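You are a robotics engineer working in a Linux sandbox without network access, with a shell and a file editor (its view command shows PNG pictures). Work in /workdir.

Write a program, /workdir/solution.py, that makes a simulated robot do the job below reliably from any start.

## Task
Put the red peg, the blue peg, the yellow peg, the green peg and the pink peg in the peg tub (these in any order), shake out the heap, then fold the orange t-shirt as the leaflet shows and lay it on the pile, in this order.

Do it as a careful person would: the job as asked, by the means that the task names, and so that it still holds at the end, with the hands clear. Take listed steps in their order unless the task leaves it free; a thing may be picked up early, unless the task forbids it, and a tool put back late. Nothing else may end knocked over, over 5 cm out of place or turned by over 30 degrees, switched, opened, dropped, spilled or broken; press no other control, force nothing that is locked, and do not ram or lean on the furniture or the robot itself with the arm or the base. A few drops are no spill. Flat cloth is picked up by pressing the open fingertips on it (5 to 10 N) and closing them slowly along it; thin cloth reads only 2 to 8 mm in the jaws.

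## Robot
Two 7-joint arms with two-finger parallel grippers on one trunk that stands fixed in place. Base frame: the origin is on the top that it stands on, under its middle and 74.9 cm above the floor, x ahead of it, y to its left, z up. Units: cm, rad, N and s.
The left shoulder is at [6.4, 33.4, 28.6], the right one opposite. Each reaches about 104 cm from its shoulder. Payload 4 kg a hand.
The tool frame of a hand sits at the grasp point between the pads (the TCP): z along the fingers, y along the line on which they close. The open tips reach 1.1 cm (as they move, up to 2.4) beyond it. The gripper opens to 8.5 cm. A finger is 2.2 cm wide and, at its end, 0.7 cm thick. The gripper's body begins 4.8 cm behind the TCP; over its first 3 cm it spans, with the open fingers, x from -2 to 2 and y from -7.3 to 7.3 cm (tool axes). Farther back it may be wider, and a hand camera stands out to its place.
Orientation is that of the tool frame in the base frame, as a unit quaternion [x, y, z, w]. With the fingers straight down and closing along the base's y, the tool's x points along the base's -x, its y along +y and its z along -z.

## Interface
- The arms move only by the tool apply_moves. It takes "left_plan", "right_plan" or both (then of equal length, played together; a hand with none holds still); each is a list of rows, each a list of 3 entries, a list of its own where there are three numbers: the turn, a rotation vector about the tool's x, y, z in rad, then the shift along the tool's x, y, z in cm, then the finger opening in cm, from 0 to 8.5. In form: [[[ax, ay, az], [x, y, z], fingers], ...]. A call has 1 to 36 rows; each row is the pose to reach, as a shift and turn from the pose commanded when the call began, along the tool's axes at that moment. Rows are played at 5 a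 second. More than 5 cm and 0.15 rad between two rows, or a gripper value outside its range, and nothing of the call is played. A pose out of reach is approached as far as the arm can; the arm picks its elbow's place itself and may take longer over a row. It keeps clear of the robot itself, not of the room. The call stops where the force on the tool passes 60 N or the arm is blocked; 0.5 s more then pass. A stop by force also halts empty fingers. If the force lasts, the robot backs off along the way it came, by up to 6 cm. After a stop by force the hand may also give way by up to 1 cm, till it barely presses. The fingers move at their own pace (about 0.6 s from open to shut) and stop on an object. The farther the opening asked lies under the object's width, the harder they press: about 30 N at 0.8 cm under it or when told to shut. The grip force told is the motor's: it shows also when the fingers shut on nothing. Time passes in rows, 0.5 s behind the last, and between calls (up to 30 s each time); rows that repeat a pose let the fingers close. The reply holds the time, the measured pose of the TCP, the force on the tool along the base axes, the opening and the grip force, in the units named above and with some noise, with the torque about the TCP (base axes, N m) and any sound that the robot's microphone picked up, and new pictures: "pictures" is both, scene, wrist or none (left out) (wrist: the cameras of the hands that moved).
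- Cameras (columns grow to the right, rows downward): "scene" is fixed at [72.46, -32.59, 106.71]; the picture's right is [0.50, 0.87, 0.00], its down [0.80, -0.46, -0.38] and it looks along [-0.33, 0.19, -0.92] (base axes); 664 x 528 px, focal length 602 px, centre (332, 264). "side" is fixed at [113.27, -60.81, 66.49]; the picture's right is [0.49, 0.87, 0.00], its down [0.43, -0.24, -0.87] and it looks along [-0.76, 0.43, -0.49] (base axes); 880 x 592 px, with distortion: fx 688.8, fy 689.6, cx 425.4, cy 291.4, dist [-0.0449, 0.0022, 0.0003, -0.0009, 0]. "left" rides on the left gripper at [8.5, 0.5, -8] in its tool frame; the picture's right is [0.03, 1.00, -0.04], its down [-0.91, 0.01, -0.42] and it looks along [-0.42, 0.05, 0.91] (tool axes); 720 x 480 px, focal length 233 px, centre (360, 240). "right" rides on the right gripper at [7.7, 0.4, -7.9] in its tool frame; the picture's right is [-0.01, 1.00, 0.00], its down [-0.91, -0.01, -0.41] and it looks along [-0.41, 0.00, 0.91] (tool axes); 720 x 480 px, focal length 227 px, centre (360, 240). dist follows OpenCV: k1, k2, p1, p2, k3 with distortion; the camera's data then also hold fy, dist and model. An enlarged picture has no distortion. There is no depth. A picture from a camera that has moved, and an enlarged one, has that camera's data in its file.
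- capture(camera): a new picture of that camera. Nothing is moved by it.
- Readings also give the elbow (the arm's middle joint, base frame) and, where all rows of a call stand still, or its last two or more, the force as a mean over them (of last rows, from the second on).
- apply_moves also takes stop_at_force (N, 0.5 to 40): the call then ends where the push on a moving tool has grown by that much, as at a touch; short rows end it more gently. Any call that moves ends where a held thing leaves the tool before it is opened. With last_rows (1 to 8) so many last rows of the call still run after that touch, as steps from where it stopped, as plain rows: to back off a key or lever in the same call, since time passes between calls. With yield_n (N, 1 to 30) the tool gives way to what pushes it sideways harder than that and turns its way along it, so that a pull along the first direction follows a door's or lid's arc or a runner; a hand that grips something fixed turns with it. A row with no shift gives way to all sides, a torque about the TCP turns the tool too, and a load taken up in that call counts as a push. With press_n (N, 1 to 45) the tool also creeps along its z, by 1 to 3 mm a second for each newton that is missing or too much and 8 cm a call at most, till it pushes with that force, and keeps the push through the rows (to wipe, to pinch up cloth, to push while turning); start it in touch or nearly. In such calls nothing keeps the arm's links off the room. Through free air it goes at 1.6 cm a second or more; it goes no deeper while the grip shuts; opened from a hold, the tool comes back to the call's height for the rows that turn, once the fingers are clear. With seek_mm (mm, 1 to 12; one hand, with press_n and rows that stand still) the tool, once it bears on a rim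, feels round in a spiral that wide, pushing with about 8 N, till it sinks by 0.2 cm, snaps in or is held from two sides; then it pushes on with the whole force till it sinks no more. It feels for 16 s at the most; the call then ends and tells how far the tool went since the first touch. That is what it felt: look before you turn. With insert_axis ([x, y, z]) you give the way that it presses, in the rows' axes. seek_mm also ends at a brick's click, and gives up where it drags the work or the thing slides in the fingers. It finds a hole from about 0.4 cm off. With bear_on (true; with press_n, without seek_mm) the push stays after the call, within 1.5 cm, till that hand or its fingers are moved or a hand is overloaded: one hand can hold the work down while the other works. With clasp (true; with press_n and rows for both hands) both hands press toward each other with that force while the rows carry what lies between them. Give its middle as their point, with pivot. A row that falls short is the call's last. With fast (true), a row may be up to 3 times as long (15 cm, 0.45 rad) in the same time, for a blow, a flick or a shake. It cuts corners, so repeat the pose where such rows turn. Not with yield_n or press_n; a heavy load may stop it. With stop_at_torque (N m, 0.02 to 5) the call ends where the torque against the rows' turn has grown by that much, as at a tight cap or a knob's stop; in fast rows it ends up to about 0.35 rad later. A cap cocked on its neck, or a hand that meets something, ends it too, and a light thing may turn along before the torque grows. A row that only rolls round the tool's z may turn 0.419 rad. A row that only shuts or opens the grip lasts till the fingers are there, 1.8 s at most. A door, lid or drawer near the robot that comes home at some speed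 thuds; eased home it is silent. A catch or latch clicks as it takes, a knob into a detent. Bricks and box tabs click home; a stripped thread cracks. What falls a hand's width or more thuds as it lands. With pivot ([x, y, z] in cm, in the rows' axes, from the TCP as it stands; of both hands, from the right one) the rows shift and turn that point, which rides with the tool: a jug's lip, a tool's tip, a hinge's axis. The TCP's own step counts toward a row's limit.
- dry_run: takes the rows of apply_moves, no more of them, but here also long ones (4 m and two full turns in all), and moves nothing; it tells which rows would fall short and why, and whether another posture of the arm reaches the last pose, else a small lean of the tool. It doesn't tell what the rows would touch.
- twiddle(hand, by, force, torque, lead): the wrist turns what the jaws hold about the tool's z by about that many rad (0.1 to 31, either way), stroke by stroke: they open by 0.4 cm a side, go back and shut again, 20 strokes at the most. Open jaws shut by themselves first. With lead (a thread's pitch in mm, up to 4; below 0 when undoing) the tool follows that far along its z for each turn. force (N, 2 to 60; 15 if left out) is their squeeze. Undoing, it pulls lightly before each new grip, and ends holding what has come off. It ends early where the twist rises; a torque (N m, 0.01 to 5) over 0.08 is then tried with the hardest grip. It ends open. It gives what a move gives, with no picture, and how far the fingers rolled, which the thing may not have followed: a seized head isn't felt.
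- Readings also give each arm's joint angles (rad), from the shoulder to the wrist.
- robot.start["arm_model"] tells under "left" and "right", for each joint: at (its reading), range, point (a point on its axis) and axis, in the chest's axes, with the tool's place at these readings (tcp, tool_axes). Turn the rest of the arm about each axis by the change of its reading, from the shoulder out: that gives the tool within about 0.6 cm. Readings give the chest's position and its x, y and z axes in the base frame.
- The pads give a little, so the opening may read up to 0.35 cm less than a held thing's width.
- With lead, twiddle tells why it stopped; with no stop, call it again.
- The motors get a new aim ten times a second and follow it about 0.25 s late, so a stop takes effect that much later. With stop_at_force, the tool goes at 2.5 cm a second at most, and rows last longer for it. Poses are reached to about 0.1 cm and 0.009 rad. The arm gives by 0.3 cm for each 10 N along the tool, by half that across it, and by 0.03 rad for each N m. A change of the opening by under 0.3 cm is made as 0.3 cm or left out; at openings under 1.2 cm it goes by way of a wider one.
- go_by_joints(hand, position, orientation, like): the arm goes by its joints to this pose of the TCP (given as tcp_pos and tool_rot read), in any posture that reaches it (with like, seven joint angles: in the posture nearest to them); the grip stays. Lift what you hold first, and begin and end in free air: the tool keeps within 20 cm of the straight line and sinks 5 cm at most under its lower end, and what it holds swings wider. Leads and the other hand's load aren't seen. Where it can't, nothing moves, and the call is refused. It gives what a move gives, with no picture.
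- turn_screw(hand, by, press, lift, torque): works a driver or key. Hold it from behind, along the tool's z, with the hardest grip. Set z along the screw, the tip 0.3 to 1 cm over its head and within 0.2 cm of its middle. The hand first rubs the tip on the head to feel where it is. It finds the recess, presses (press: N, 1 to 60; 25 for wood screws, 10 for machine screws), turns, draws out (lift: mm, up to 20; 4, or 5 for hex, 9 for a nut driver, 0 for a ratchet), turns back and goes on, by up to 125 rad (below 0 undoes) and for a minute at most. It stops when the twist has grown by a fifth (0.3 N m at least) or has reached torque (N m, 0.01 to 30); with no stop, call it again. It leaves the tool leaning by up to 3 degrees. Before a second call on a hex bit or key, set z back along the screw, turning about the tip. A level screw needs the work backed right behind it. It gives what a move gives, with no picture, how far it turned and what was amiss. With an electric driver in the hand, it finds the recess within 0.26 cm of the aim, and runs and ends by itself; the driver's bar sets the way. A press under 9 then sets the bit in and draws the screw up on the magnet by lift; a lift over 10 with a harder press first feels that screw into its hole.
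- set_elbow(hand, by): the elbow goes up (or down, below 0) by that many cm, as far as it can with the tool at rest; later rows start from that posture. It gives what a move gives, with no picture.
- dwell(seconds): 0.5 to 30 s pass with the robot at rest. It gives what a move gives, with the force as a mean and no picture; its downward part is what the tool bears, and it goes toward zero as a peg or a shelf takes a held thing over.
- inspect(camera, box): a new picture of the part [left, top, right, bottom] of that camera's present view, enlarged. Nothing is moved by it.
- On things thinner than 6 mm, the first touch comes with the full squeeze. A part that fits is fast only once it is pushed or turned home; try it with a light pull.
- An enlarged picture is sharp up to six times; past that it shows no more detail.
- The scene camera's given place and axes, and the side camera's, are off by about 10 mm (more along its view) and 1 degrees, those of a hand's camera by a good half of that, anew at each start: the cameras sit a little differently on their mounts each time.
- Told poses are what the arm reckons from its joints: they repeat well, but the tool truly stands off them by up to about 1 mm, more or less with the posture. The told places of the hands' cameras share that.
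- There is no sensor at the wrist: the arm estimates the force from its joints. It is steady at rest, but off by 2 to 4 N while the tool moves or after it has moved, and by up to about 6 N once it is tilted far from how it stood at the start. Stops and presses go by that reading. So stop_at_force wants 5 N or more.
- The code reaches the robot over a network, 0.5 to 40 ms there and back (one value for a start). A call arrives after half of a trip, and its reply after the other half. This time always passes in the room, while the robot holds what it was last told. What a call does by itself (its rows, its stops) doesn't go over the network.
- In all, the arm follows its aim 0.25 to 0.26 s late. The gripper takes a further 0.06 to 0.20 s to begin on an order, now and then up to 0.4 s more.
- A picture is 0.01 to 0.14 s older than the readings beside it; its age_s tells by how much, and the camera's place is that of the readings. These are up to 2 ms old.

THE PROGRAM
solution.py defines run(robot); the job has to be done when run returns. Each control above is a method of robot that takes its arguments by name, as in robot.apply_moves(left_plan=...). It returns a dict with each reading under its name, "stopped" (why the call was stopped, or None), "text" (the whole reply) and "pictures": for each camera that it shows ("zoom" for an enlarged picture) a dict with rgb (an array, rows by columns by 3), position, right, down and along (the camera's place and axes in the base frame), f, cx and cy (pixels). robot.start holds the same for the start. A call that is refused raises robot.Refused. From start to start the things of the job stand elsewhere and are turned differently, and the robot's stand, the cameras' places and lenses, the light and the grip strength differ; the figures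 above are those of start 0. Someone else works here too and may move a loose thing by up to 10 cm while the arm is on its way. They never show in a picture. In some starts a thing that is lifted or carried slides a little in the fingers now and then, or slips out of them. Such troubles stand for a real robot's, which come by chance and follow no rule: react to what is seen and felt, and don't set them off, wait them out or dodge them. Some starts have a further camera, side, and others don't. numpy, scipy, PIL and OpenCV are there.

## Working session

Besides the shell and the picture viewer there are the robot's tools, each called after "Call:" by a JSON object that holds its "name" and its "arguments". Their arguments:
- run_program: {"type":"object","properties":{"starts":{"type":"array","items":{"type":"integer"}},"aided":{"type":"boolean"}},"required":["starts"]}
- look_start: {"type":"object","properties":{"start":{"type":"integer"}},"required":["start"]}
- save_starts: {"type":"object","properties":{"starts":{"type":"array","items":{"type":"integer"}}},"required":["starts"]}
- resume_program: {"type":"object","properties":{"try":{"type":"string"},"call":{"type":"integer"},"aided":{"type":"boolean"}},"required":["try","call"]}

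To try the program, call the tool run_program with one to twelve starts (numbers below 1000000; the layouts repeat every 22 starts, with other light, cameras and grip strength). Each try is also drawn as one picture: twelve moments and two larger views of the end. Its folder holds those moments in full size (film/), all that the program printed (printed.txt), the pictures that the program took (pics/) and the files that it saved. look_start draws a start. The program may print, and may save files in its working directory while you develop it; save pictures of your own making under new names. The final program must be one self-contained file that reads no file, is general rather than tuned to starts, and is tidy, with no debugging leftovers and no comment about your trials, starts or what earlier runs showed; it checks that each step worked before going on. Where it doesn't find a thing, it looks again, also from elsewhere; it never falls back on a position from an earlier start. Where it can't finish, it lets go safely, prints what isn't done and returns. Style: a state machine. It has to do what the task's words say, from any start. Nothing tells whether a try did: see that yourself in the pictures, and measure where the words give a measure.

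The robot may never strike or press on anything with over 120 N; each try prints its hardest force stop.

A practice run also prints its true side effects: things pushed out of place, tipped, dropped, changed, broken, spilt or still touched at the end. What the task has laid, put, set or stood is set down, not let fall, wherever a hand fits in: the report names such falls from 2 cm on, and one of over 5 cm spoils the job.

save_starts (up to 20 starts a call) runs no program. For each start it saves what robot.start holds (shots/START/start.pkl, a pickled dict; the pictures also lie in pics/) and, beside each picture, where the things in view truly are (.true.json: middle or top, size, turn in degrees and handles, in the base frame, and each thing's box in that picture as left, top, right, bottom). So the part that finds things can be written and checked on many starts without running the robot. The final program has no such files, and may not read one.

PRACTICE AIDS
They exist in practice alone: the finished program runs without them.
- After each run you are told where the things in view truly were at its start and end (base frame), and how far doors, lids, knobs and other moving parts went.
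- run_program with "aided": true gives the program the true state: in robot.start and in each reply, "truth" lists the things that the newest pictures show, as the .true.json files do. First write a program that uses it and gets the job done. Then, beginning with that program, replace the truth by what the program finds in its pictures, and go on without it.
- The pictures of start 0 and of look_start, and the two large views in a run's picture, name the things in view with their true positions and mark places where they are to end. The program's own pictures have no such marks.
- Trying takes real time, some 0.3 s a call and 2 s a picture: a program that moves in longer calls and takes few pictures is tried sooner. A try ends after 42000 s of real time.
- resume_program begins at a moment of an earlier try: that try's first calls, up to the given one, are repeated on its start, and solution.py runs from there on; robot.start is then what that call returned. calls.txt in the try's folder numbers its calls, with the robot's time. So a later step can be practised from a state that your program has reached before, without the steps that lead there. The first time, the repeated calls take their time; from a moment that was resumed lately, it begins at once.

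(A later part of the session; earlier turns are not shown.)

```bash
cd /workdir && cat dev/src/25_room.py dev/src/30_shirt.py
```

```text
# ---------------------------------------------------------------- the things on the table

LEAFLET, LEAFLET_TOP, LEAFLET_RIDGE = (42.0, 19.3), 26.5, 3.7
PILE_BOARD, PILE, PILE_TOP = (26.0, 21.0), (22.9, 18.9), 5.1
PEG_BOARD, BOARD_TOP = (32.0, 17.0), 0.9
TUB, TUB_FLOOR, TUB_TOP = (14.0, 11.0), 1.3, 4.5
PEG_TOP = 1.2
PEG_HUES = {"red": -8, "pink": 28, "blue": 128, "green": -148, "yellow": -82}
POSTS = ((0.0, 0.0), (6.0, 33.0), (6.0, -33.0))


def fit_rectangle(grid, inside, outside, size, angles):
    """The frame in which a rectangle best covers `inside` and is ringed by `outside`, and how well."""
    cells = np.rint(np.asarray(size)[::-1] / grid.cell / 2 - 0.5).astype(int) * 2 + 1
    wider = cells + 2 * round(2.0 / grid.cell)
    maps = np.dstack([inside, outside]).astype(np.float32)
    fits = []
    for angle in angles:
        turn = cv2.getRotationMatrix2D(tuple(grid.middle[::-1]), -math.degrees(angle - grid.frame.angle), 1)
        turned = cv2.warpAffine(maps, turn, grid.shape[::-1])
        core, whole = (cv2.boxFilter(turned, -1, tuple(map(int, n)), normalize=False, borderType=cv2.BORDER_CONSTANT)
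                       for n in (cells, wider))
        score = core[..., 0] / cells.prod() + 0.5 * (whole - core)[..., 1] / (wider.prod() - cells.prod())
        best = np.argwhere(score >= score.max() - 1e-3)
        best = best[norm(best - best[0]) * grid.cell < 4].mean(0)
        fits.append((Frame(Frame(grid.frame.origin, angle).world((best - grid.middle) * grid.cell), angle),
                     score.max() / 1.5))
    return max(fits, key=lambda fit: fit[1])


class Room:
    """The table and what stands on it."""

    def __init__(self):
        self.grid = Grid(Frame(np.array([45.0, 0.0]), 0.0), (190, 190), 1.0)
        self.table = -0.4
        self.top = np.ones(self.grid.shape, bool)
        self.bare = self.top
        self.leaflet = self.pile = self.board = self.tub = self.heap = None
        self.update()

    def survey(self, views):
        """Find the table's top, and each thing by the patch of the top that it hides in every view."""
        grid = self.grid

        def share(test, height):
            tones = [view.sample(xyz(grid.xy, self.table + height)) for view in views]
            return sum(test(t) & is_lit(t) for t in tones) / np.maximum(sum(is_lit(t) for t in tones), 1)

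        green = share(is_table, 0.0)
        parts = grid.blobs(grid.opened(green > 0.55, 2.0), 150)
        if not parts:
            return False
        joined = grid.blobs(grid.closed(np.any(parts, 0), 3.0) | grid.opened(green > 0.2, 2.0), 150)[0]
        self.top = grid.box(*grid.rectangle(np.any(parts, 0) & joined))
        self.bare = grid.opened(green > 0, 1.5) & self.top
        hidden = self.top & ~self.bare
        heaps = grid.blobs((share(is_orange, 2.0) > 0.7) & hidden, 60)
        self.heap = grid.xy[heaps[0]].mean(0) if heaps else None
        pale, heap = share(is_pale, 3.5), heaps[0] if heaps else 0
        looks = {PEG_BOARD: 1 - 0.25 * pale, PILE_BOARD: 0.75 + 0.25 * pale, LEAFLET: 0.75 + 0.25 * pale}

        def explain(left, sizes):
            choices = [(0.0, {})]
            for size in sizes:
                frame, score = fit_rectangle(grid, left * looks[size], self.bare, size, np.radians(np.arange(0, 180, 4)))
                if score > 0.6:
                    rest, frames = explain(left * ~grid.box(frame, size), sizes - {size})
                    choices.append((score + rest, {size: frame, **frames}))
            return max(choices, key=lambda choice: choice[0])

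        self.board, self.pile, self.leaflet = map(explain(hidden * (1 - 0.5 * heap), set(looks))[1].get, looks)
        if self.leaflet:
            self.leaflet = self._fit_leaflet(views)
        if self.board:
            ends = [Frame(self.board.world((s * 10.0, 0)), self.board.angle + math.pi / 2) for s in (1, -1)]
            self.tub = max(ends, key=lambda end: pale[grid.box(end, TUB)].mean())
        self.update()
        return all(thing is not None for thing in (self.leaflet, self.pile, self.board, self.heap))

    def _fit_leaflet(self, views):
        """The frame, near the one found, in which the least of the table shows through the leaflet's edges."""
        gable = np.array([(0, -LEAFLET[1] / 2, 0), (0, LEAFLET_RIDGE, LEAFLET_TOP), (0, LEAFLET[1] / 2, 0)])
        near, far = (gable + (end * LEAFLET[0] / 2, 0, self.table) for end in (-1, 1))
        edges = np.linspace(np.r_[near, near[:2], far[:2]], np.r_[far, near[1:], far[1:]], 12).reshape(-1, 3)
        frames = [Frame(self.leaflet.world((u, v)), self.leaflet.angle + deg(turn) + flip) for u, v, turn, flip
                  in itertools.product(range(-7, 8), range(-3, 4), (-4, -2, 0, 2, 4), (0, math.pi))]
        points = np.array([xyz(frame.world(edges[:, :2]), edges[:, 2]) for frame in frames])
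        return frames[np.argmin(sum(is_table(view.sample(points)).sum(1) for view in views)
                                + [0.3 * norm(frame.origin - self.leaflet.origin) for frame in frames])]

    def update(self):
        """Work out the heights of things, the distances from them and the space left for cloth."""
        grid = self.grid
        self.floor = np.zeros(grid.shape)
        if self.board:
            self.floor[grid.box(self.board, PEG_BOARD)] = BOARD_TOP
        self.heights = np.zeros(grid.shape)
        if self.pile:
            self.heights[grid.box(self.pile, PILE_BOARD)] = BOARD_TOP
            self.heights[grid.box(self.pile, PILE)] = PILE_TOP
        if self.tub:
            self.heights[grid.box(self.tub, TUB)] = TUB_TOP
        if self.leaflet:
            side, half = self.leaflet.local(grid.xy)[..., 1], LEAFLET[1] / 2 + 1
            roof = np.interp(side, [-half, LEAFLET_RIDGE - 1, LEAFLET_RIDGE + 1, half], [1, LEAFLET_TOP, LEAFLET_TOP, 1])
            self.heights = np.where(grid.box(self.leaflet, np.add(LEAFLET, 1)), roof, self.heights)
        posts = np.min([norm(grid.xy - post) for post in POSTS], 0)
        self.clear = np.minimum(grid.depth(self.heights == 0), posts - 6.0)
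        self.inland = grid.depth(self.top)
        self.levels = np.array([h for h in np.arange(2.0, LEAFLET_TOP + 1, 2.5) if (self.heights >= h).any()])
        self.gaps = np.dstack([np.zeros(grid.shape + (0,))] + [over(grid.depth(self.heights < h), 0.5) for h in self.levels])

    def distance(self, points):
        """How far points are from the things on the table and from the trunk."""
        rise = over(points[..., 2:] - self.table - self.levels)
        things = np.hypot(self.grid.at(self.gaps, points), rise).min(-1, initial=99.0)
        return np.minimum(things, norm(points[..., :2]) - np.where(points[..., 2] < 14, 5.5, 3.5))

    def surface(self, xy):
        return self.table + self.grid.at(self.floor, xy)

    def highest(self, xy, within):
        """The height of the tallest thing near any of these places."""
        near = self.grid.at(self.gaps, xy).reshape(-1, len(self.levels) or 1).min(0, initial=99.0) < within
        return self.table + max([0.0, *self.levels[near[:len(self.levels)]]])


def find_pile(view, room):
    """The pile's frame, pointing to its collar; None if it does not show."""
    grid = Grid(room.pile, (56, 56), 0.25)
    tones = view.sample(xyz(grid.xy, room.table + PILE_TOP - 0.8))
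    cream = is_pale(tones) & (tones[..., 2] > -0.25)
    patches = grid.blobs(grid.opened(grid.closed(cream, 0.5), 2.0), 200)
    if not patches:
        return None
    patch = min(patches, key=lambda p: norm(grid.xy[p].mean(0) - room.pile.origin))
    cream &= norm(tones[..., :2] - np.median(tones[patch], 0)[:2]) < 0.06
    frame = room.pile
    for turns in (np.arange(-36, 37, 6), np.arange(-4, 5)):
        frame, score = fit_rectangle(grid, cream, ~cream, np.subtract(PILE, 1.2), frame.angle + np.radians(turns))
    if score < 0.75:
        return None
    shade = cv2.morphologyEx(cv2.GaussianBlur(np.nan_to_num(tones[..., 2]), (0, 0), 1.5), cv2.MORPH_BLACKHAT,
                             np.ones((17, 17), np.uint8))
    return max((replace(frame, angle=frame.angle + a) for a in (0, math.pi)),
               key=lambda f: shade[grid.box(replace(f, origin=f.world((6.5, 0))), (7, 11))].mean())


def find_tub(view, room):
    """The tub's frame, along its longer side; None if it does not show."""
    grid = Grid(room.tub, (40, 40), 0.2)
    tones = view.sample(xyz(grid.xy, room.table + TUB_TOP))
    wood = (tones[..., 0] > 0.14) & (tones[..., 0] < 0.36) & is_lit(tones) & grid.box(room.board, PEG_BOARD)
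    if grid.area(wood) < 20:
        return None
    steel = is_pale(tones) & is_lit(tones) & (tones[..., 1] > np.percentile(tones[wood, 1], 30) + 0.11)
    steel = ndimage.binary_fill_holes(grid.closed(grid.opened(steel, 0.25), 0.8))
    unsure = ~steel & (~is_lit(tones) | (hue_and_strength(tones)[1] > 0.45))
    frame = room.tub
    for turns in (np.arange(-90, 90, 6), np.arange(-4, 5)):
        frame, score = fit_rectangle(grid, steel + 0.6 * unsure, ~steel, TUB, frame.angle + np.radians(turns))
    return frame if score > 0.8 else None


@dataclass
class Peg:
    colour: str
    frame: Frame
    foot: float
    length: float


def find_pegs(view, room, grid, skip):
    """The best match for each peg's colour within the grid, outside the tub at `skip`."""
    tones = view.sample(xyz(grid.xy, room.table + 1.3))
    hue, strength = hue_and_strength(tones)
    usable = (tones[..., 2] + np.maximum(over(tones[..., 0]), tones[..., 1]) > -0.7) & room.grid.at(room.top, grid.xy)
    usable &= ~grid.box(room.leaflet, LEAFLET) & ~grid.box(skip, TUB)
    cloth = grid.opened(grid.closed(is_orange(tones), 0.4), 2.0)
    vivid = (strength > np.where((hue > -110) & (hue < -20), 0.52, 0.3)) & usable & (grid.depth(cloth) < -1.0)
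    names, hues = list(PEG_HUES), np.array(list(PEG_HUES.values()))
    families = (np.abs(wrap(hue - middle, 360)) < half for middle, half in ((15, 45), (128, 45), (-150, 30), (-85, 25)))
    found = []
    for blob in itertools.chain(*(grid.blobs(grid.closed(vivid & family, 0.4), 2.5) for family in families)):
        frame, size = grid.rectangle(blob)
        if 3.5 < size[0] < 9.5 and size[1] < 3.6:
            spread = grid.xy[blob] - grid.xy[blob].mean(0)
            frame.angle = float(angle_of(np.linalg.eigh(spread.T @ spread)[1][:, 1]))
            frame.origin = frame.world((0, frame.local(grid.xy[grid.convex(blob)].mean(0))[1]))
            foot = float(np.mean(room.surface(frame.world([(-3, 0), (0, 0), (3, 0)]))))
            scale = (view.position[2] - foot - 0.6 * PEG_TOP) / (view.position[2] - room.table - 1.3)
            frame.origin = view.position[:2] + (frame.origin - view.position[:2]) * scale
            off = np.abs(wrap(hue_and_strength(np.nanmedian(tones[blob & vivid], 0))[0] - hues, 360))
            found += [(abs(size[0] - 7.4) + off[k] / 10, len(found), Peg(names[k], frame, foot, size[0]))
                      for k in np.flatnonzero(off < 35)]
    pegs, used = {}, set()
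    for _, blob, peg in sorted(found, key=lambda match: match[0]):
        if peg.colour not in pegs and blob not in used:
            pegs[peg.colour] = peg
            used.add(blob)
    return pegs


# ---------------------------------------------------------------- the shirt

# The flat shirt in its own frame: from the middle of the hem toward the collar, and to the left.
HEM, ARMPIT, LOWER_CUFF, CUFF, SHOULDER_TIP, NECK = (
    np.array(p) for p in ((0, 15.35), (25.3, 15.35), (24.2, 18.3), (33.3, 23.0), (37.5, 15.35), (41.0, 6.0)))
MIRROR = np.array([1.0, -1.0])
HALF_OUTLINE = np.array([HEM, ARMPIT, LOWER_CUFF, CUFF, SHOULDER_TIP, (39.0, 9.0), NECK, (39.8, 2.0)])
OUTLINE = np.concatenate([HALF_OUTLINE, HALF_OUTLINE[::-1] * MIRROR])
DIAGONAL = 51.0


@dataclass
class Spot:
    """A place to pinch the cloth, and the way into the cloth from there."""
    at: np.ndarray
    inward: np.ndarray
    opening: float = 4.2
    slack: float = deg(90)
    thickness: float = 0.0


class Shirt:
    """The shirt as it lies in one view."""

    def __init__(self, view, room, grid):
        self.grid, self.view = grid, view
        self.tones = view.sample(xyz(grid.xy, room.table + 0.5))
        hue, strength = hue_and_strength(self.tones)
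        allowed = room.grid.at((room.heights < PILE_TOP + 0.1) & (room.inland > -0.5), grid.xy)
        if room.leaflet:
            allowed &= ~grid.box(room.leaflet, np.subtract(LEAFLET, 3))
        orange = grid.opened(is_orange(self.tones) & (self.tones[..., 2] > -2.2) & allowed, 0.3)
        yellow = (np.abs(hue + 78) < 20) & (strength > 0.45) & (self.tones[..., 2] > -0.3) & allowed
        parts = grid.blobs(grid.closed(orange, 0.5), 60)
        self.found = bool(parts)
        if self.found:
            self.sun = yellow & grid.closed(parts[0], 4.0)
            self.mask = ndimage.binary_fill_holes(grid.blobs(grid.closed(parts[0] | self.sun, 0.5), 60)[0])
            self.points = grid.xy[self.mask]
            self.centre, self.area = self.points.mean(0), grid.area(self.mask)
            edge = cv2.findContours(self.mask.astype(np.uint8), cv2.RETR_EXTERNAL, cv2.CHAIN_APPROX_NONE)[0][0]
            self.outline = grid.place(edge[:, 0, ::-1])

    def spot(self, point, inset=1.6):
        """A pinch a little way in from a point of the outline."""
        inward = unit(self.points[norm(self.points - point) < 5].mean(0) - point)
        return Spot(point + inset * inward, inward)

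    def farthest(self, point):
        return self.outline[np.argmax(norm(self.outline - point))]

    def outermost(self, direction):
        return self.outline[np.argmax(self.outline @ direction)]


class Places:
    """Every frame worth trying on the table, so that the costs of all can be worked out at once."""

    def __init__(self, room, step=3, turns=24):
        self.room = room
        xy = room.grid.xy[::step, ::step][((room.clear > 0) & (room.inland > 0))[::step, ::step]]
        xy = xy[(xy[:, 0] > 0) & (norm(xy) < 100)]
        self.origin = np.repeat(xy, turns, 0)
        self.angle = np.tile(np.arange(turns) * 2 * math.pi / turns, len(xy))
        self.ahead = along(self.angle)

    def keep(self, which):
        self.origin, self.angle, self.ahead = self.origin[which], self.angle[which], self.ahead[which]

    def at(self, local, height=0.0):
        return xyz(self.origin + local[0] * self.ahead + local[1] * across(self.ahead), height)

    def crowding(self, outline):
        """Drop the frames where cloth of this outline has too little room; returns the cost of the others."""
        room = self.room
        trouble = 0.25 * over(2.0, room.clear) ** 2 + 0.2 * over(2.5, room.inland) ** 2 + 0.25 * room.floor
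        trouble += 0.03 * over(7.0, np.minimum(room.clear, room.inland))
        rim = [a + (b - a) * f for a, b in zip(outline, np.roll(outline, -1, 0))
               for f in np.arange(0, 1, 1 / math.ceil(norm(b - a) / 7))]
        cost = sum(room.grid.at(trouble, self.at(p)) for p in [*rim, np.mean(outline, 0)])
        best = np.argsort(cost)[:2500]
        self.keep(best)
        return cost[best]

    def one_hand(self, *points):
        return np.min([sum(strain(hand, self.at(p)) for p in points) for hand in HANDS], 0)

    def two_hands(self, local, side, height=0.0):
        """The strain with the left hand at a local point, mirrored if `side` is -1, and the right one opposite."""
        return pair_strain(self.at((local[0], side * local[1]), height), self.at((local[0], -side * local[1]), height))

    def best(self, cost):
        k = int(np.argmin(cost))
        return float(cost[k]), Frame(self.origin[k], float(self.angle[k]))
```

```bash
cd /workdir && cat dev/src/40_cloth.py dev/src/50_job.py
```

```text
# ---------------------------------------------------------------- handling cloth

class Cloth:
    """Pinches, lifts, shakes and lays cloth."""

    def __init__(self, arms, room):
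        self.arms, self.room = arms, room

    def holds(self, hand):
        return self.arms.grip[hand] == 0 and self.arms.opening(hand) > 0.08

    def check_held(self, hands):
        if not all(map(self.holds, hands)):
            raise Trouble("the cloth left the fingers")

    def over_spot(self, spot, height):
        level = self.room.surface(spot.at + np.outer([-0.5, 0, 0.5], spot.inward) * spot.opening).max()
        return Way(xyz(spot.at, level + spot.thickness + height), spot.opening, float(angle_of(spot.inward)), spot.slack)

    def pinch(self, spots, then, clearance=10.0):
        """Press the open fingertips on each spot and close them along the cloth."""
        arms = self.arms
        presses = {hand: self.over_spot(spot, 0.15) for hand, spot in spots.items()}
        arms.travel({hand: self.over_spot(spot, 5.0) for hand, spot in spots.items()}, clearance,
                    {hand: [presses[hand]] + then[hand] for hand in spots})
        arms.go({hand: [way] for hand, way in presses.items()}, then, pace=(1.8, 0.1), hold=1)
        pressed = {hand: np.r_[presses[hand].at, arms.pose(hand)[3:]] for hand in spots}
        for attempt in range(3):
            shut = {}
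            for hand, pose in pressed.items():
                jaws = across(along(pose[3]))
                slide = 0.3 * pose[6] * (jaws @ spots[hand].inward) * jaws
                shut[hand] = [pose + [*slide, -0.3, 0, 0, 0, -pose[6]]]
            arms.play(shut)
            pressed = {hand: pose + [*(0.7 * spots[hand].inward), -0.12, 0, 0, 0, 0.5]
                       for hand, pose in pressed.items() if not self.holds(hand)}
            if not pressed:
                return
            if attempt < 2:
                arms.play({hand: [pose + [0, 0, 2, 0, 0, 0, 0]] * 3 + [pose] * 2 for hand, pose in pressed.items()})
        raise Trouble("the fingers closed on nothing")

    def let_go(self, hands, opening=4.0):
        self.arms.nudge({hand: 0.3 * UP for hand in hands}, grip=opening)
        self.arms.go({hand: [Way(self.arms.tip(hand) + 7 * UP, opening, self.arms.pose(hand)[3] + math.pi / 2,
                                 tilt=deg(63), cant=deg(56))] for hand in hands})

    def line(self):
        """The middle of the two hands, the direction from the right to the left one, and their distance."""
        left, right = (self.arms.tip(hand) for hand in HANDS)
        return (left + right) / 2, float(angle_of(left - right)), float(norm(left - right))

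    @staticmethod
    def abreast(start, *stops):
        """Both hands' ways through stops given like `line`, with the arms never crossing."""
        stops = [np.r_[middle, math.pi / 2 + wrap(angle - math.pi / 2), span] for middle, angle, span in (start, *stops)]
        ways = {hand: [] for hand in HANDS}
        for a, b in zip(stops, stops[1:]):
            count = max(1, math.ceil(norm(b[:3] - a[:3]) / 22), math.ceil(abs(b[3] - a[3]) / deg(25)))
            for stop, hand in itertools.product(np.linspace(a, b, count + 1)[1:], HANDS):
                ways[hand].append(Way(stop[:3] + SIDE[hand] * xyz(along(stop[3]) * stop[4] / 2, 0.0), turn=(b[3] - a[3]) / count))
        return ways

    def stretch(self, widest):
        """Draw the hands apart till the cloth is taut."""
        middle, angle, span = self.line()
        if widest > span + 1:
            self.arms.go(self.abreast(self.line(), (middle, angle, widest)), pace=(1.2, 0.1), stop_at_force=6)
        self.check_held(HANDS)
        return self.line()[2] - 1.2

    def shake(self, hands, direction, size, times):
        beat = size * np.array([[*direction, -1.0], [*direction, -1.0], [0, 0, 0], [0, 0, 0]])
        self.arms.nudge({hand: np.tile(beat, (times, 1)) for hand in hands}, pace=(14.0, 0.3))
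        self.check_held(hands)


# ---------------------------------------------------------------- the job

# Where the hands are, ahead of where they end and above the table, while hanging cloth is laid down.
LAY_BY_HEM = ((41, 44), (41, 38), (38, 32), (5, 2.2), (0, 1.2))
LAY_BY_SLEEVES = ((31.5, 42), (31.5, 33), (28.5, 28), (4.5, 8), (0.5, 6), (0, 0.8))
LAY_BY_DIAGONAL = ((27, 34), (27, 24), (4, 2.5), (0, 1.5))
LAY_BY_ONE_END = ((40, 52), (40, 44), (3, 5), (0, 2))
TUB_SLOTS = ((-3.3, 0.0), (3.3, 0.0), (0.0, 0.0), (-1.7, PEG_TOP), (1.7, PEG_TOP))


class Job:
    """The state machine. Each state is a method that does one step, checks it and returns the next state."""

    def __init__(self, robot):
        self.room = Room()
        self.arms = Arms(robot, self.room)
        self.eyes = Eyes(self.arms)
        self.cloth = Cloth(self.arms, self.room)
        self.undone = ["put the pegs in the tub", "shake out the heap", "fold the t-shirt", "lay it on the pile"]
        self.fallback = self.survey
        self.visits = {}
        self.views = []
        self.stowed = set()
        self.peg = self.shirt = self.laid = self.bench = None

    def run(self):
        state = self.survey
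        while state:
            try:
                state = state()
            except Trouble as trouble:
                print(f"{state.__name__}: {trouble}")
                state = self.recover if self.again("recover", 14) else self.stop if self.again("stop", 1) else None
        if self.undone:
            print("Not done: " + "; ".join(self.undone))

    def again(self, what, most):
        """Count an attempt at something; false once there have been more than `most`."""
        self.visits[what] = self.visits.get(what, 0) + 1
        return self.visits[what] <= most

    # ---- getting out of trouble

    def recover(self):
        self.clear_hands()
        return self.fallback

    def stop(self):
        self.clear_hands()

    def clear_hands(self):
        """Set down whatever is held, open the fingers and take both hands to their rests."""
        arms, room = self.arms, self.room
        full = [hand for hand in HANDS if arms.grip[hand] < 2 and arms.opening(hand) > arms.grip[hand] + 0.08]
        for hand in full:
            free = room.grid.xy[(room.clear > 6) & (room.inland > 6)]
            place = free[np.argmin(norm(free - arms.tip(hand)[:2]) + 5 * strain(hand, xyz(free, 0.0)))]
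            heights = max(arms.tip(hand)[2], room.table + 8), room.surface(place) + 0.8
            if self.again("set down", 4):
                arms.go({hand: [Way(xyz(place, z), arms.grip[hand]) for z in heights]})
        self.visits["set down"] = 0
        arms.nudge({hand: 0.3 * UP for hand in HANDS}, grip=4.0)
        for hand in sorted(HANDS, key=lambda h: -arms.tip(h)[2]):
            tip = arms.tip(hand)
            back = xyz(along(azimuth(hand, tip)), 0.0) * np.clip(48 - norm(tip[:2] - SHOULDER[hand][:2]), -25, 12)
            if tip[2] < 30 and self.again("back off", 2):
                arms.nudge({hand: [5 * UP + 0.1 * back, (34 - tip[2]) * UP + back]})
        self.visits["back off"] = 0
        for hand in sorted(HANDS, key=lambda h: SIDE[h] * arms.tip(h)[1]):
            arms.unwind(hand, [*REST[hand], azimuth(hand, REST[hand]), 0, 0])

    # ---- looking

    def look(self, points, height, clearance=14.0):
        """A view of places on the table from about that far above them."""
        points = xyz(points, self.room.table)
        way = Way((points.min(0) + points.max(0)) / 2 + height * UP, 4.0, sees=points)
        hand = min(HANDS, key=lambda h: self.arms.cost({h: [way]}) + 0.005 * norm(self.arms.tip(h) - way.at))
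        self.arms.travel({hand: way}, clearance)
        return self.eyes.take(hand)

    def survey(self):
        arms = self.arms
        if not self.again("survey", 3):
            return self.stop
        arms.nudge({hand: over(41.0, arms.tip(hand)[2]) * UP for hand in HANDS}, grip=4.0, pace=BRISK)
        shift = 7.0 * (self.visits["survey"] - 1)
        for k, (x, y, z, heading, tilt) in enumerate(((48, 25, 48, 0, 40), (40, 22, 46, 90, 22), (44, 24, 35, -50, 14))):
            poses = {hand: [x + shift, SIDE[hand] * (y + shift), z, SIDE[hand] * deg(heading),
                            *(deg(tilt) * along(SIDE[hand] * deg(heading)))] for hand in HANDS}
            if k == 0:
                for hand in sorted(HANDS, key=lambda h: SIDE[h] * arms.tip(h)[1]):
                    arms.unwind(hand, poses[hand])
            else:
                arms.play({hand: [np.array([*pose, 4.0])] for hand, pose in poses.items()}, BRISK, hold=1)
            self.views += [self.eyes.take(hand) for hand in HANDS]
        self.eyes.calibrate(self.views)
        return self.touch_table if self.room.survey(self.views) else self.survey

    def touch_table(self):
        """Feel for the table's height at a bare place."""
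        arms, room = self.arms, self.room
        bare = room.grid.depth(room.bare & (room.clear > 0))
        places = xyz(room.grid.xy[bare > 5], 0.0)
        costs = {hand: strain(hand, places) + 0.03 * norm(places[:, :2] - room.heap) + 0.3 * over(11.0, bare[bare > 5])
                 for hand in HANDS}
        ways = {hand: Way(places[np.argmin(costs[hand])] + 2.5 * UP, 0.0, 0.0, deg(90), tilt=0.0) for hand in HANDS}
        hand = min(HANDS, key=lambda h: arms.cost({h: [ways[h]]}))
        arms.travel({hand: ways[hand]}, 16.0)
        if not arms.nudge({hand: -5.5 * UP}, pace=(0.25, 0.1), stop_at_force=6):
            raise Trouble("the table was not felt")
        room.table = arms.tip(hand)[2] + 0.13
        arms.nudge({hand: 4 * UP})
        return self.study_pile

    def study_pile(self):
        room = self.room
        self.fallback = self.study_pile
        if not self.again("study pile", 3):
            return self.survey
        self.views.append(self.look(room.pile.corners((34, 30)), 24.0 + 8 * self.visits["study pile"], 16.0))
        self.eyes.calibrate(self.views)
        pile = find_pile(self.views[-1], room)
        if not pile:
            return self.study_pile
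        room.pile = pile
        room.update()
        return self.choose_peg

    # ---- pegs

    def choose_peg(self):
        """See which pegs are in the tub and pick the next one."""
        room = self.room
        self.fallback = self.choose_peg
        doubts = self.visits.get("look for pegs", 0)
        view = self.look(room.board.corners((36, 30)) + 8 * min(doubts, 1) * along(2.0 * doubts), 38.0 + 4 * doubts, 16.0)
        tub = find_tub(view, room)
        room.tub = tub or room.tub
        room.update()
        pegs = find_pegs(view, room, Grid(room.board, (76, 66), 0.2), skip=room.tub)
        self.stowed -= set(pegs)
        if not (tub and (pegs or len(self.stowed) == len(PEG_HUES))) and self.again("look for pegs", 4):
            return self.choose_peg
        if tub and pegs and self.again("peg", 14):
            self.peg = min(pegs.values(), key=lambda p: (self.visits.get(p.colour, 0), norm(p.frame.origin - tub.origin)))
            return self.take_peg
        if len(self.stowed) < len(PEG_HUES):
            return self.stop
        self.undone.pop(0)
        return self.choose_bench

    def take_peg(self):
        arms, peg = self.arms, self.peg
        self.again(peg.colour, 0)

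        def way(height):
            return Way(xyz(peg.frame.origin, peg.foot + height), 4.0, peg.frame.angle + math.pi / 2, deg(15), deg(42), deg(16))

        for _ in range(3):
            hand = min(HANDS, key=lambda h: arms.cost({h: [way(9.0), way(0.5)]}))
            arms.travel({hand: way(9.0)}, 14.0, {hand: [way(0.5)]})
            aimed, peg = peg, find_pegs(self.eyes.take(hand), self.room, Grid(peg.frame, (30, 30), 0.1),
                                        skip=self.room.tub).get(peg.colour)
            if not peg:
                return self.choose_peg
            off = np.abs(aimed.frame.local(peg.frame.origin))
            if off[1] < 0.8 and off[0] < 0.8 + (7.4 - peg.length) / 2:
                peg = peg if peg.length > aimed.length - 0.4 else aimed
                break
        arms.go({hand: [way(3.0)]}, {hand: [way(0.5)]})
        arms.go({hand: [way(0.5)]}, pace=GENTLE, stop_at_force=9)
        arms.nudge({hand: -0.2 * UP}, grip=0.6)
        if not 0.8 < arms.opening(hand) < 2.6:
            arms.nudge({hand: [0.3 * UP, 0.3 * UP, 8 * UP]}, grip=4.0)
            return self.choose_peg
        arms.go({hand: [replace(way(8.0), grip=0.6)]})
        return self.stow_peg

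    def stow_peg(self):
        arms, room = self.arms, self.room
        hand = min(HANDS, key=arms.grip.get)
        slot, layer = TUB_SLOTS[min(len(self.stowed), 4)]

        def way(height):
            return Way(xyz(room.tub.world((slot, 0)), room.table + height), 0.6, room.tub.angle, tilt=deg(28), cant=deg(16))

        for _ in range(3):
            arms.travel({hand: way(11.0)}, 9.0, {hand: [way(TUB_FLOOR)]})
            tub = find_tub(self.eyes.take(hand), room)
            if not tub or norm(tub.origin - room.tub.origin) < 1.5:
                break
            room.tub = tub
            room.update()
        if arms.opening(hand) < 0.8:
            raise Trouble("the peg left the fingers")
        arms.go({hand: [way(TUB_TOP + 1.5)]}, {hand: [way(TUB_FLOOR)]})
        arms.go({hand: [way(TUB_FLOOR + layer + 0.4)]}, pace=GENTLE, stop_at_force=7)
        arms.nudge({hand: 0.1 * UP}, grip=2.7)
        arms.go({hand: [replace(way(8.0), grip=2.7)]})
        self.stowed.add(self.peg.colour)
        return self.choose_peg
```

```bash
cd /workdir && cat dev/src/60_spread.py dev/src/90_tail.py dev/hooks.py dev/aid1.py dev/upto_pegs.py; ls tools dev runs | head -150; nproc; free -g; df -h /workdir
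```

```text
    # ---- shaking out and spreading

    def choose_bench(self):
        """Pick the place where the shirt is to lie for folding."""
        room = self.room
        places = Places(room, 2, 48)
        cost = 2 * places.crowding(OUTLINE)
        for point, mirror in itertools.product((HEM, CUFF), (1, MIRROR)):
            cost += 0.5 * places.one_hand(point * mirror, (point[0], 0))
        cost += np.min([places.two_hands(CUFF, s) + places.two_hands((2, 21), s, 40) for s in (1, -1)], 0)
        cost += np.min([places.two_hands((1, 6), s) + places.two_hands((38, 6), s) for s in (1, -1)], 0)
        cost += np.min([places.two_hands((21, 6.6), s) + self.pile_pull(s)[0] for s in (1, -1)], 0)
        self.bench = places.best(cost)[1]
        self.laid = Frame(room.heap, 0.0).corners((34, 34))
        self.fallback = self.shake_out
        return self.shake_out

    def pile_pull(self, side):
        """The cost of laying the folded shirt on the pile, and where the pile should stand for that."""
        pile = self.room.pile
        choices = []
        for pull in (0, 8, 12, 16, 20, 24, 28):
            frame = replace(pile, origin=pile.origin + pull * unit((50.0, 0.0) - pile.origin))
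            cost = sum(pair_strain(*xyz(frame.world([(v, -6.6 * side), (v, 6.6 * side)]), z)) for v, z in ((14, 30), (-9, 6)))
            choices.append((min(cost, 30.0) + 0.12 * pull + (pull > 0), frame))
        return min(choices, key=lambda choice: choice[0])

    def see_shirt(self):
        """Look at where the shirt was left, and from elsewhere if it is not all in view."""
        room, points = self.room, self.laid
        for attempt in range(4):
            view = self.look(points, 46.0)
            shirt = Shirt(view, room, Grid(Frame(points.mean(0), 0.0), (110, 110), 0.5))
            if not shirt.found:
                points = Frame(self.bench.world((20, 0)) + 20 * along(2.1 * attempt), 0.0).corners((50, 50))
                continue
            frame, size = shirt.grid.rectangle(shirt.mask)
            rim = shirt.grid.depth(shirt.mask)
            self.laid = points = cv2.convexHull((shirt.outline + 3 * unit(shirt.outline - shirt.centre)).astype(np.float32))[::3, 0]
            if np.mean(~(shirt.tones[(rim < -0.9) & (rim > -2), 2] > -1.3)) < 0.03 or attempt > 1:
                view = self.eyes.enlarge(view, xyz(frame.corners(size + 4), room.table))
                self.shirt = Shirt(view, room, Grid(Frame(frame.origin, 0.0), (72, 72), 0.125))
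                if self.shirt.found:
                    return self.shirt
        raise Trouble("the t-shirt is not to be seen")

    def trail(self, spot, shakes):
        """Lift the shirt by one spot, shake it and draw it out on the table; returns where the spot ends."""
        arms, cloth, table = self.arms, self.cloth, self.room.table
        places = Places(self.room)
        cost = places.crowding(np.array([(-2, 4), (48, 8), (48, -8), (-2, -4)]))
        cost += np.minimum(pair_strain(places.at((0, 0)), places.at((46, 0))), pair_strain(places.at((46, 0)), places.at((0, 0))))
        cost += 0.05 * norm(places.at((23, 0))[:, :2] - self.bench.world((20, 0)))
        (_, lane), hand = min(((places.best(cost + arms.cost({h: [cloth.over_spot(spot, 0.0)]}) + strain(h, places.at((0, 0)))
                                            + strain(h, places.at((40, 0), 52))), h) for h in HANDS), key=lambda c: c[0][0])
        top = xyz(lane.world((28, 0)), table + 55)
        lift = [Way(xyz(spot.at, table + 14)), Way((xyz(spot.at, table + 24) + top) / 2), Way(top)]
        lay = [Way(xyz(lane.world((ahead, 0)), table + height)) for ahead, height in LAY_BY_ONE_END]
        lay[-1].at[2] += self.room.surface(lane.origin) - table
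        cloth.pinch({hand: spot}, {hand: lift}, 16.0)
        arms.go({hand: lift}, {hand: lay}, pace=BRISK)
        if shakes:
            cloth.shake([hand], -0.4 * along(azimuth(hand, top)), 10.0, shakes)
        arms.go({hand: lay}, pace=(4.4, 0.14))
        cloth.check_held([hand])
        self.laid = lane.world([(-4, 8), (52, 12), (52, -12), (-4, -8)])
        cloth.let_go([hand], 5.5)
        return lane.origin

    def shake_out(self):
        """Hanging from any spot, the shirt's lowest point is an end of it; from that end, the opposite one."""
        if not self.again("shake out", 5):
            return self.stop
        shirt = self.see_shirt()
        rim = [shirt.spot(shirt.outermost(along(a)), 2.0) for a in np.radians(np.arange(0, 360, 30))]
        held = self.trail(min(rim, key=lambda spot: min(strain(h, xyz(spot.at, 0.0)) for h in HANDS)
                              + 0.5 * over(10.0, self.room.grid.at(self.room.clear, spot.at))
                              - 0.1 * norm(spot.at - shirt.centre)), 3)
        shirt = self.see_shirt()
        held = self.trail(shirt.spot(shirt.farthest(held)), 1)
        shirt = self.see_shirt()
        tail = shirt.farthest(held)
        self.relay([shirt.spot(tail), shirt.spot(shirt.farthest(tail))], DIAGONAL + 1, LAY_BY_DIAGONAL,
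                   np.array([(-2, 25), (26, 10), (26, -10), (-2, -25)]),
                   lambda places: 0.5 * places.one_hand((20, 0)))
        return self.judge

    def relay(self, spots, widest, path, outline, wish, flip=None):
        """Lift the shirt by two spots, draw them taut, shake it and lay it down again.

        It is laid where its outline has room and `wish` costs least, turned over or not if `flip`
        tells; returns a frame between the two spots that points into the cloth, and their distance.
        """
        arms, cloth, table = self.arms, self.cloth, self.room.table
        places = Places(self.room, 2, 24)
        cost = places.crowding(outline)
        cost += wish(places)
        half, choices = widest / 2 - 3, []
        for pair in (spots, spots[::-1]):
            grasp = dict(zip(HANDS, pair))
            picking = arms.cost({hand: [cloth.over_spot(spot, 0.0)] for hand, spot in grasp.items()})
            picking += pair_strain(xyz(pair[0].at, 0.0), xyz(pair[1].at, 0.0))
            lying = np.sign(across(self.shirt.centre - (pair[0].at + pair[1].at) / 2) @ (pair[0].at - pair[1].at))
            for side in (1, -1) if flip is None else (-lying if flip else lying,):
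                laying = sum(places.two_hands((ahead, half), side, height) for ahead, height in (path[0], path[-1]))
                choices.append((*places.best(cost + picking + laying), side, grasp))
        _, frame, side, grasp = min(choices, key=lambda choice: choice[0])
        left, right = grasp["left"].at, grasp["right"].at
        middle, angle, span = (left + right) / 2, float(angle_of(left - right)), float(norm(left - right))
        final = frame.angle + side * math.pi / 2
        top = xyz(frame.world((0.6 * path[0][0], 0)), table + path[0][1] + 5)
        lift = cloth.abreast((xyz(middle, table), angle, span), (xyz(0.8 * middle + 0.2 * top[:2], table + 18), angle, span),
                             (top, final, span))
        cloth.pinch(grasp, lift)
        self.laid = frame.world(outline)
        arms.go(lift, pace=(7.0, 0.2))
        cloth.check_held(HANDS)
        span = cloth.stretch(widest)
        cloth.shake(HANDS, -0.7 * np.sign(frame.ahead[0] + 1e-6) * frame.ahead, 4.5, 2)
        floor = self.room.surface(frame.world([(0, span / 2), (0, -span / 2)])).max()
        arms.go(cloth.abreast(cloth.line(), *[(xyz(frame.world((ahead, 0)), (table if ahead else floor) + height), final, span)
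                                              for ahead, height in path]))
        cloth.check_held(HANDS)
        cloth.let_go(HANDS)
        return frame, span


def run(robot):
    Job(robot).run()


# ======== development hooks
import os, time, pickle, traceback, builtins
_lf = open("log.txt", "a"); _t0 = time.time(); _S = {"n": 0, "truth": {}, "t": 0, "pic": 0, "job": None}
def print(*a, **k):
    _lf.write(" ".join(str(x) for x in a) + "\n"); _lf.flush()
def _r(v, n=1): return np.round(np.asarray(v, float), n).tolist()
_call = Arms.call
def _logged(self, control, **kw):
    _S["n"] += 1
    try: rep = _call(self, control, **kw)
    except Trouble as e:
        print("   REFUSED", control, e); raise
    _S["t"] = self.now["t"]
    if "truth" in rep:
        tr = rep["truth"]; tr = tr["things"] if isinstance(tr, dict) else tr
        for x in tr: _S["truth"][x["name"]] = dict(x, call=_S["n"])
    rows = len(kw.get("left_plan") or kw.get("right_plan") or [])
    o = f"   c{_S['n']} [{time.time()-_t0:.0f}s] t={self.now['t']} {control[:7]}{rows or ''}"
    for h in HANDS:
        if h + "_plan" in kw or kw.get("hand") == h:
            p = self.pose(h)
            o += f" {h[0].upper()}{_r(p[:3])} h{math.degrees(p[3]):.0f} l{_r(np.degrees(p[4:6]),0)} o{self.opening(h)} F{_r(self.force(h),0)} sw{self.swivel(h):.0f}".replace(", ", ",").replace(".0,", ",").replace(".0]", "]")
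    extra = [l for l in rep["text"].split("\n") if not l.startswith(("t:", "left_", "right_", "chest", "left joints", "right joints", "taken", "truth")) and "times; it has" not in l]
    if extra and control == "apply_moves": o += " !! " + " / ".join(extra)[:260] + f" qL{self.now['left_joint angles']} qR{self.now['right_joint angles']}" * ("reach" in rep["text"])
    if control in ("capture", "inspect"):
        _S["pic"] += 1; pic = dict(next(iter(rep["pictures"].values())))
        pic["rgb"] = cv2.imencode(".jpg", np.asarray(pic["rgb"], np.uint8)[..., ::-1], [cv2.IMWRITE_JPEG_QUALITY, 97, cv2.IMWRITE_JPEG_SAMPLING_FACTOR, cv2.IMWRITE_JPEG_SAMPLING_FACTOR_444])[1]
        pickle.dump(dict(pic=pic, hand=kw["camera"], truth=_S["truth"], state=_S.get("state"), zoom=control == "inspect", mem=_memory()), open(f"p{_S['n']:03d}.pkl", "wb"))
        sh = _S["truth"].get("orange t-shirt")
        if sh and control == "inspect": o += f" # open {sh['lies_open']} top {sh['top_z']} own {[_r(c[:2],0) for c in sh['own_corners']]} neck {_r(sh['neck'],0)}"
    print(o)
    return rep
Arms.call = _logged
def _plain(v): return ("F", v.origin, v.angle) if isinstance(v, Frame) else v
def _memory():
    j = _S["job"]
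    if j is None: return None
    r = j.room
    return dict(room={k: _plain(getattr(r, k)) for k in ("table", "leaflet", "pile", "board", "tub", "heap")}, top=np.packbits(r.top), bare=np.packbits(r.bare),
                error=j.eyes.error, tint=j.eyes.tint, grip=dict(j.arms.grip),
                job={k: _plain(v) for k, v in vars(j).items() if k not in ("room", "arms", "eyes", "cloth", "views", "shirt", "peg", "fallback") and not callable(v)})
def _wrap_state(name):
    f = getattr(Job, name)
    def g(self, *a, **k):
        _S["state"] = name; print(f"== {name} t={_S['t']} c{_S['n']}")
        out = f(self, *a, **k)
        if name in ("survey", "touch_table", "study_pile"): print("   room", {k: (_r(v.origin), round(math.degrees(v.angle))) if isinstance(v, Frame) else v for k, v in vars(self.room).items() if k in ("table", "leaflet", "pile", "board", "tub", "heap")})
        if name == "choose_bench": print("   bench", _r(self.bench.origin), round(math.degrees(self.bench.angle)))
        return out
    g.__name__ = name; setattr(Job, name, g)
for _n, _f in list(vars(Job).items()):
    if callable(_f) and not isinstance(_f, staticmethod) and _n not in ("__init__", "run", "again", "look", "see_shirt", "pile_pull") and not _n.startswith("_"): _wrap_state(_n)
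_plan = Arms.plan
def _lplan(self, ways, from_here=True):
    t = time.process_time(); out = _plan(self, ways, from_here)
    if from_here and out[1] > 5: print(f"   plan worst {out[1]:.1f} {time.process_time()-t:.2f}s", {h: [_r(w.at, 0) for w in ws] for h, ws in ways.items()} if out[1] > 15 else "")
    return out
Arms.plan = _lplan
def run(robot):
    try:
        _S["job"] = job = Job(robot)
        job.run()
    except Exception:
        print(traceback.format_exc())
    print(f"END t={_S['t']} real={time.time()-_t0:.0f} cpu={time.process_time():.0f}")
    def judge(self):
        shirt = self.see_shirt()
        own = np.array(_S["truth"]["orange t-shirt"]["own_corners"])[:, :2]
        pts = [shirt.outline[np.argmin(norm(shirt.outline - c))] for c in own[:2]]
        print("   hem corner depth", [_r(norm(p - c)) for p, c in zip(pts, own)])
        return None

_cb = Job.choose_bench
def _only(self):
    _cb(self); return None
Job.choose_bench = _only
dev:
aid1.py
base0.py
e1.py
e10.py
e11.py
e12.py
e13.py
e14.py
e15.py
e16.py
e17.py
e18.py
e2.py
e3.py
e4.py
e5.py
e6.py
e7.py
e8.py
e8b.py
e9.py
hooks.py
src
upto_pegs.py

runs:
003_start0
004_start0
004_start13
004_start3
004_start9
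005_start3
006_start3
007_start0
007_start13
007_start3
007_start9
008_start3
009_start3
010_start3
011_start3
012_start3
013_start3
014_start3
015_start3
016_start3
017_start3
018_start3
019_start3
020_start3
021_start3
022_start0
022_start13
022_start3
023_start0
023_start1
023_start10
023_start13
023_start14
023_start16
023_start17
023_start19
023_start20
023_start21
023_start3
023_start4
024_start0
024_start13
024_start3
024_start4
025_start2

tools:
cam.py
last.py
lb.py
lg.py
montage.py
ov.py
truth.py
2
               total        used        free      shared  buff/cache   available
Mem:               3           0           3           0           0           3
Swap:              0           0           0
Filesystem      Size  Used Avail Use% Mounted on
/dev/vda        252G  1.9G   80G   3% /
```

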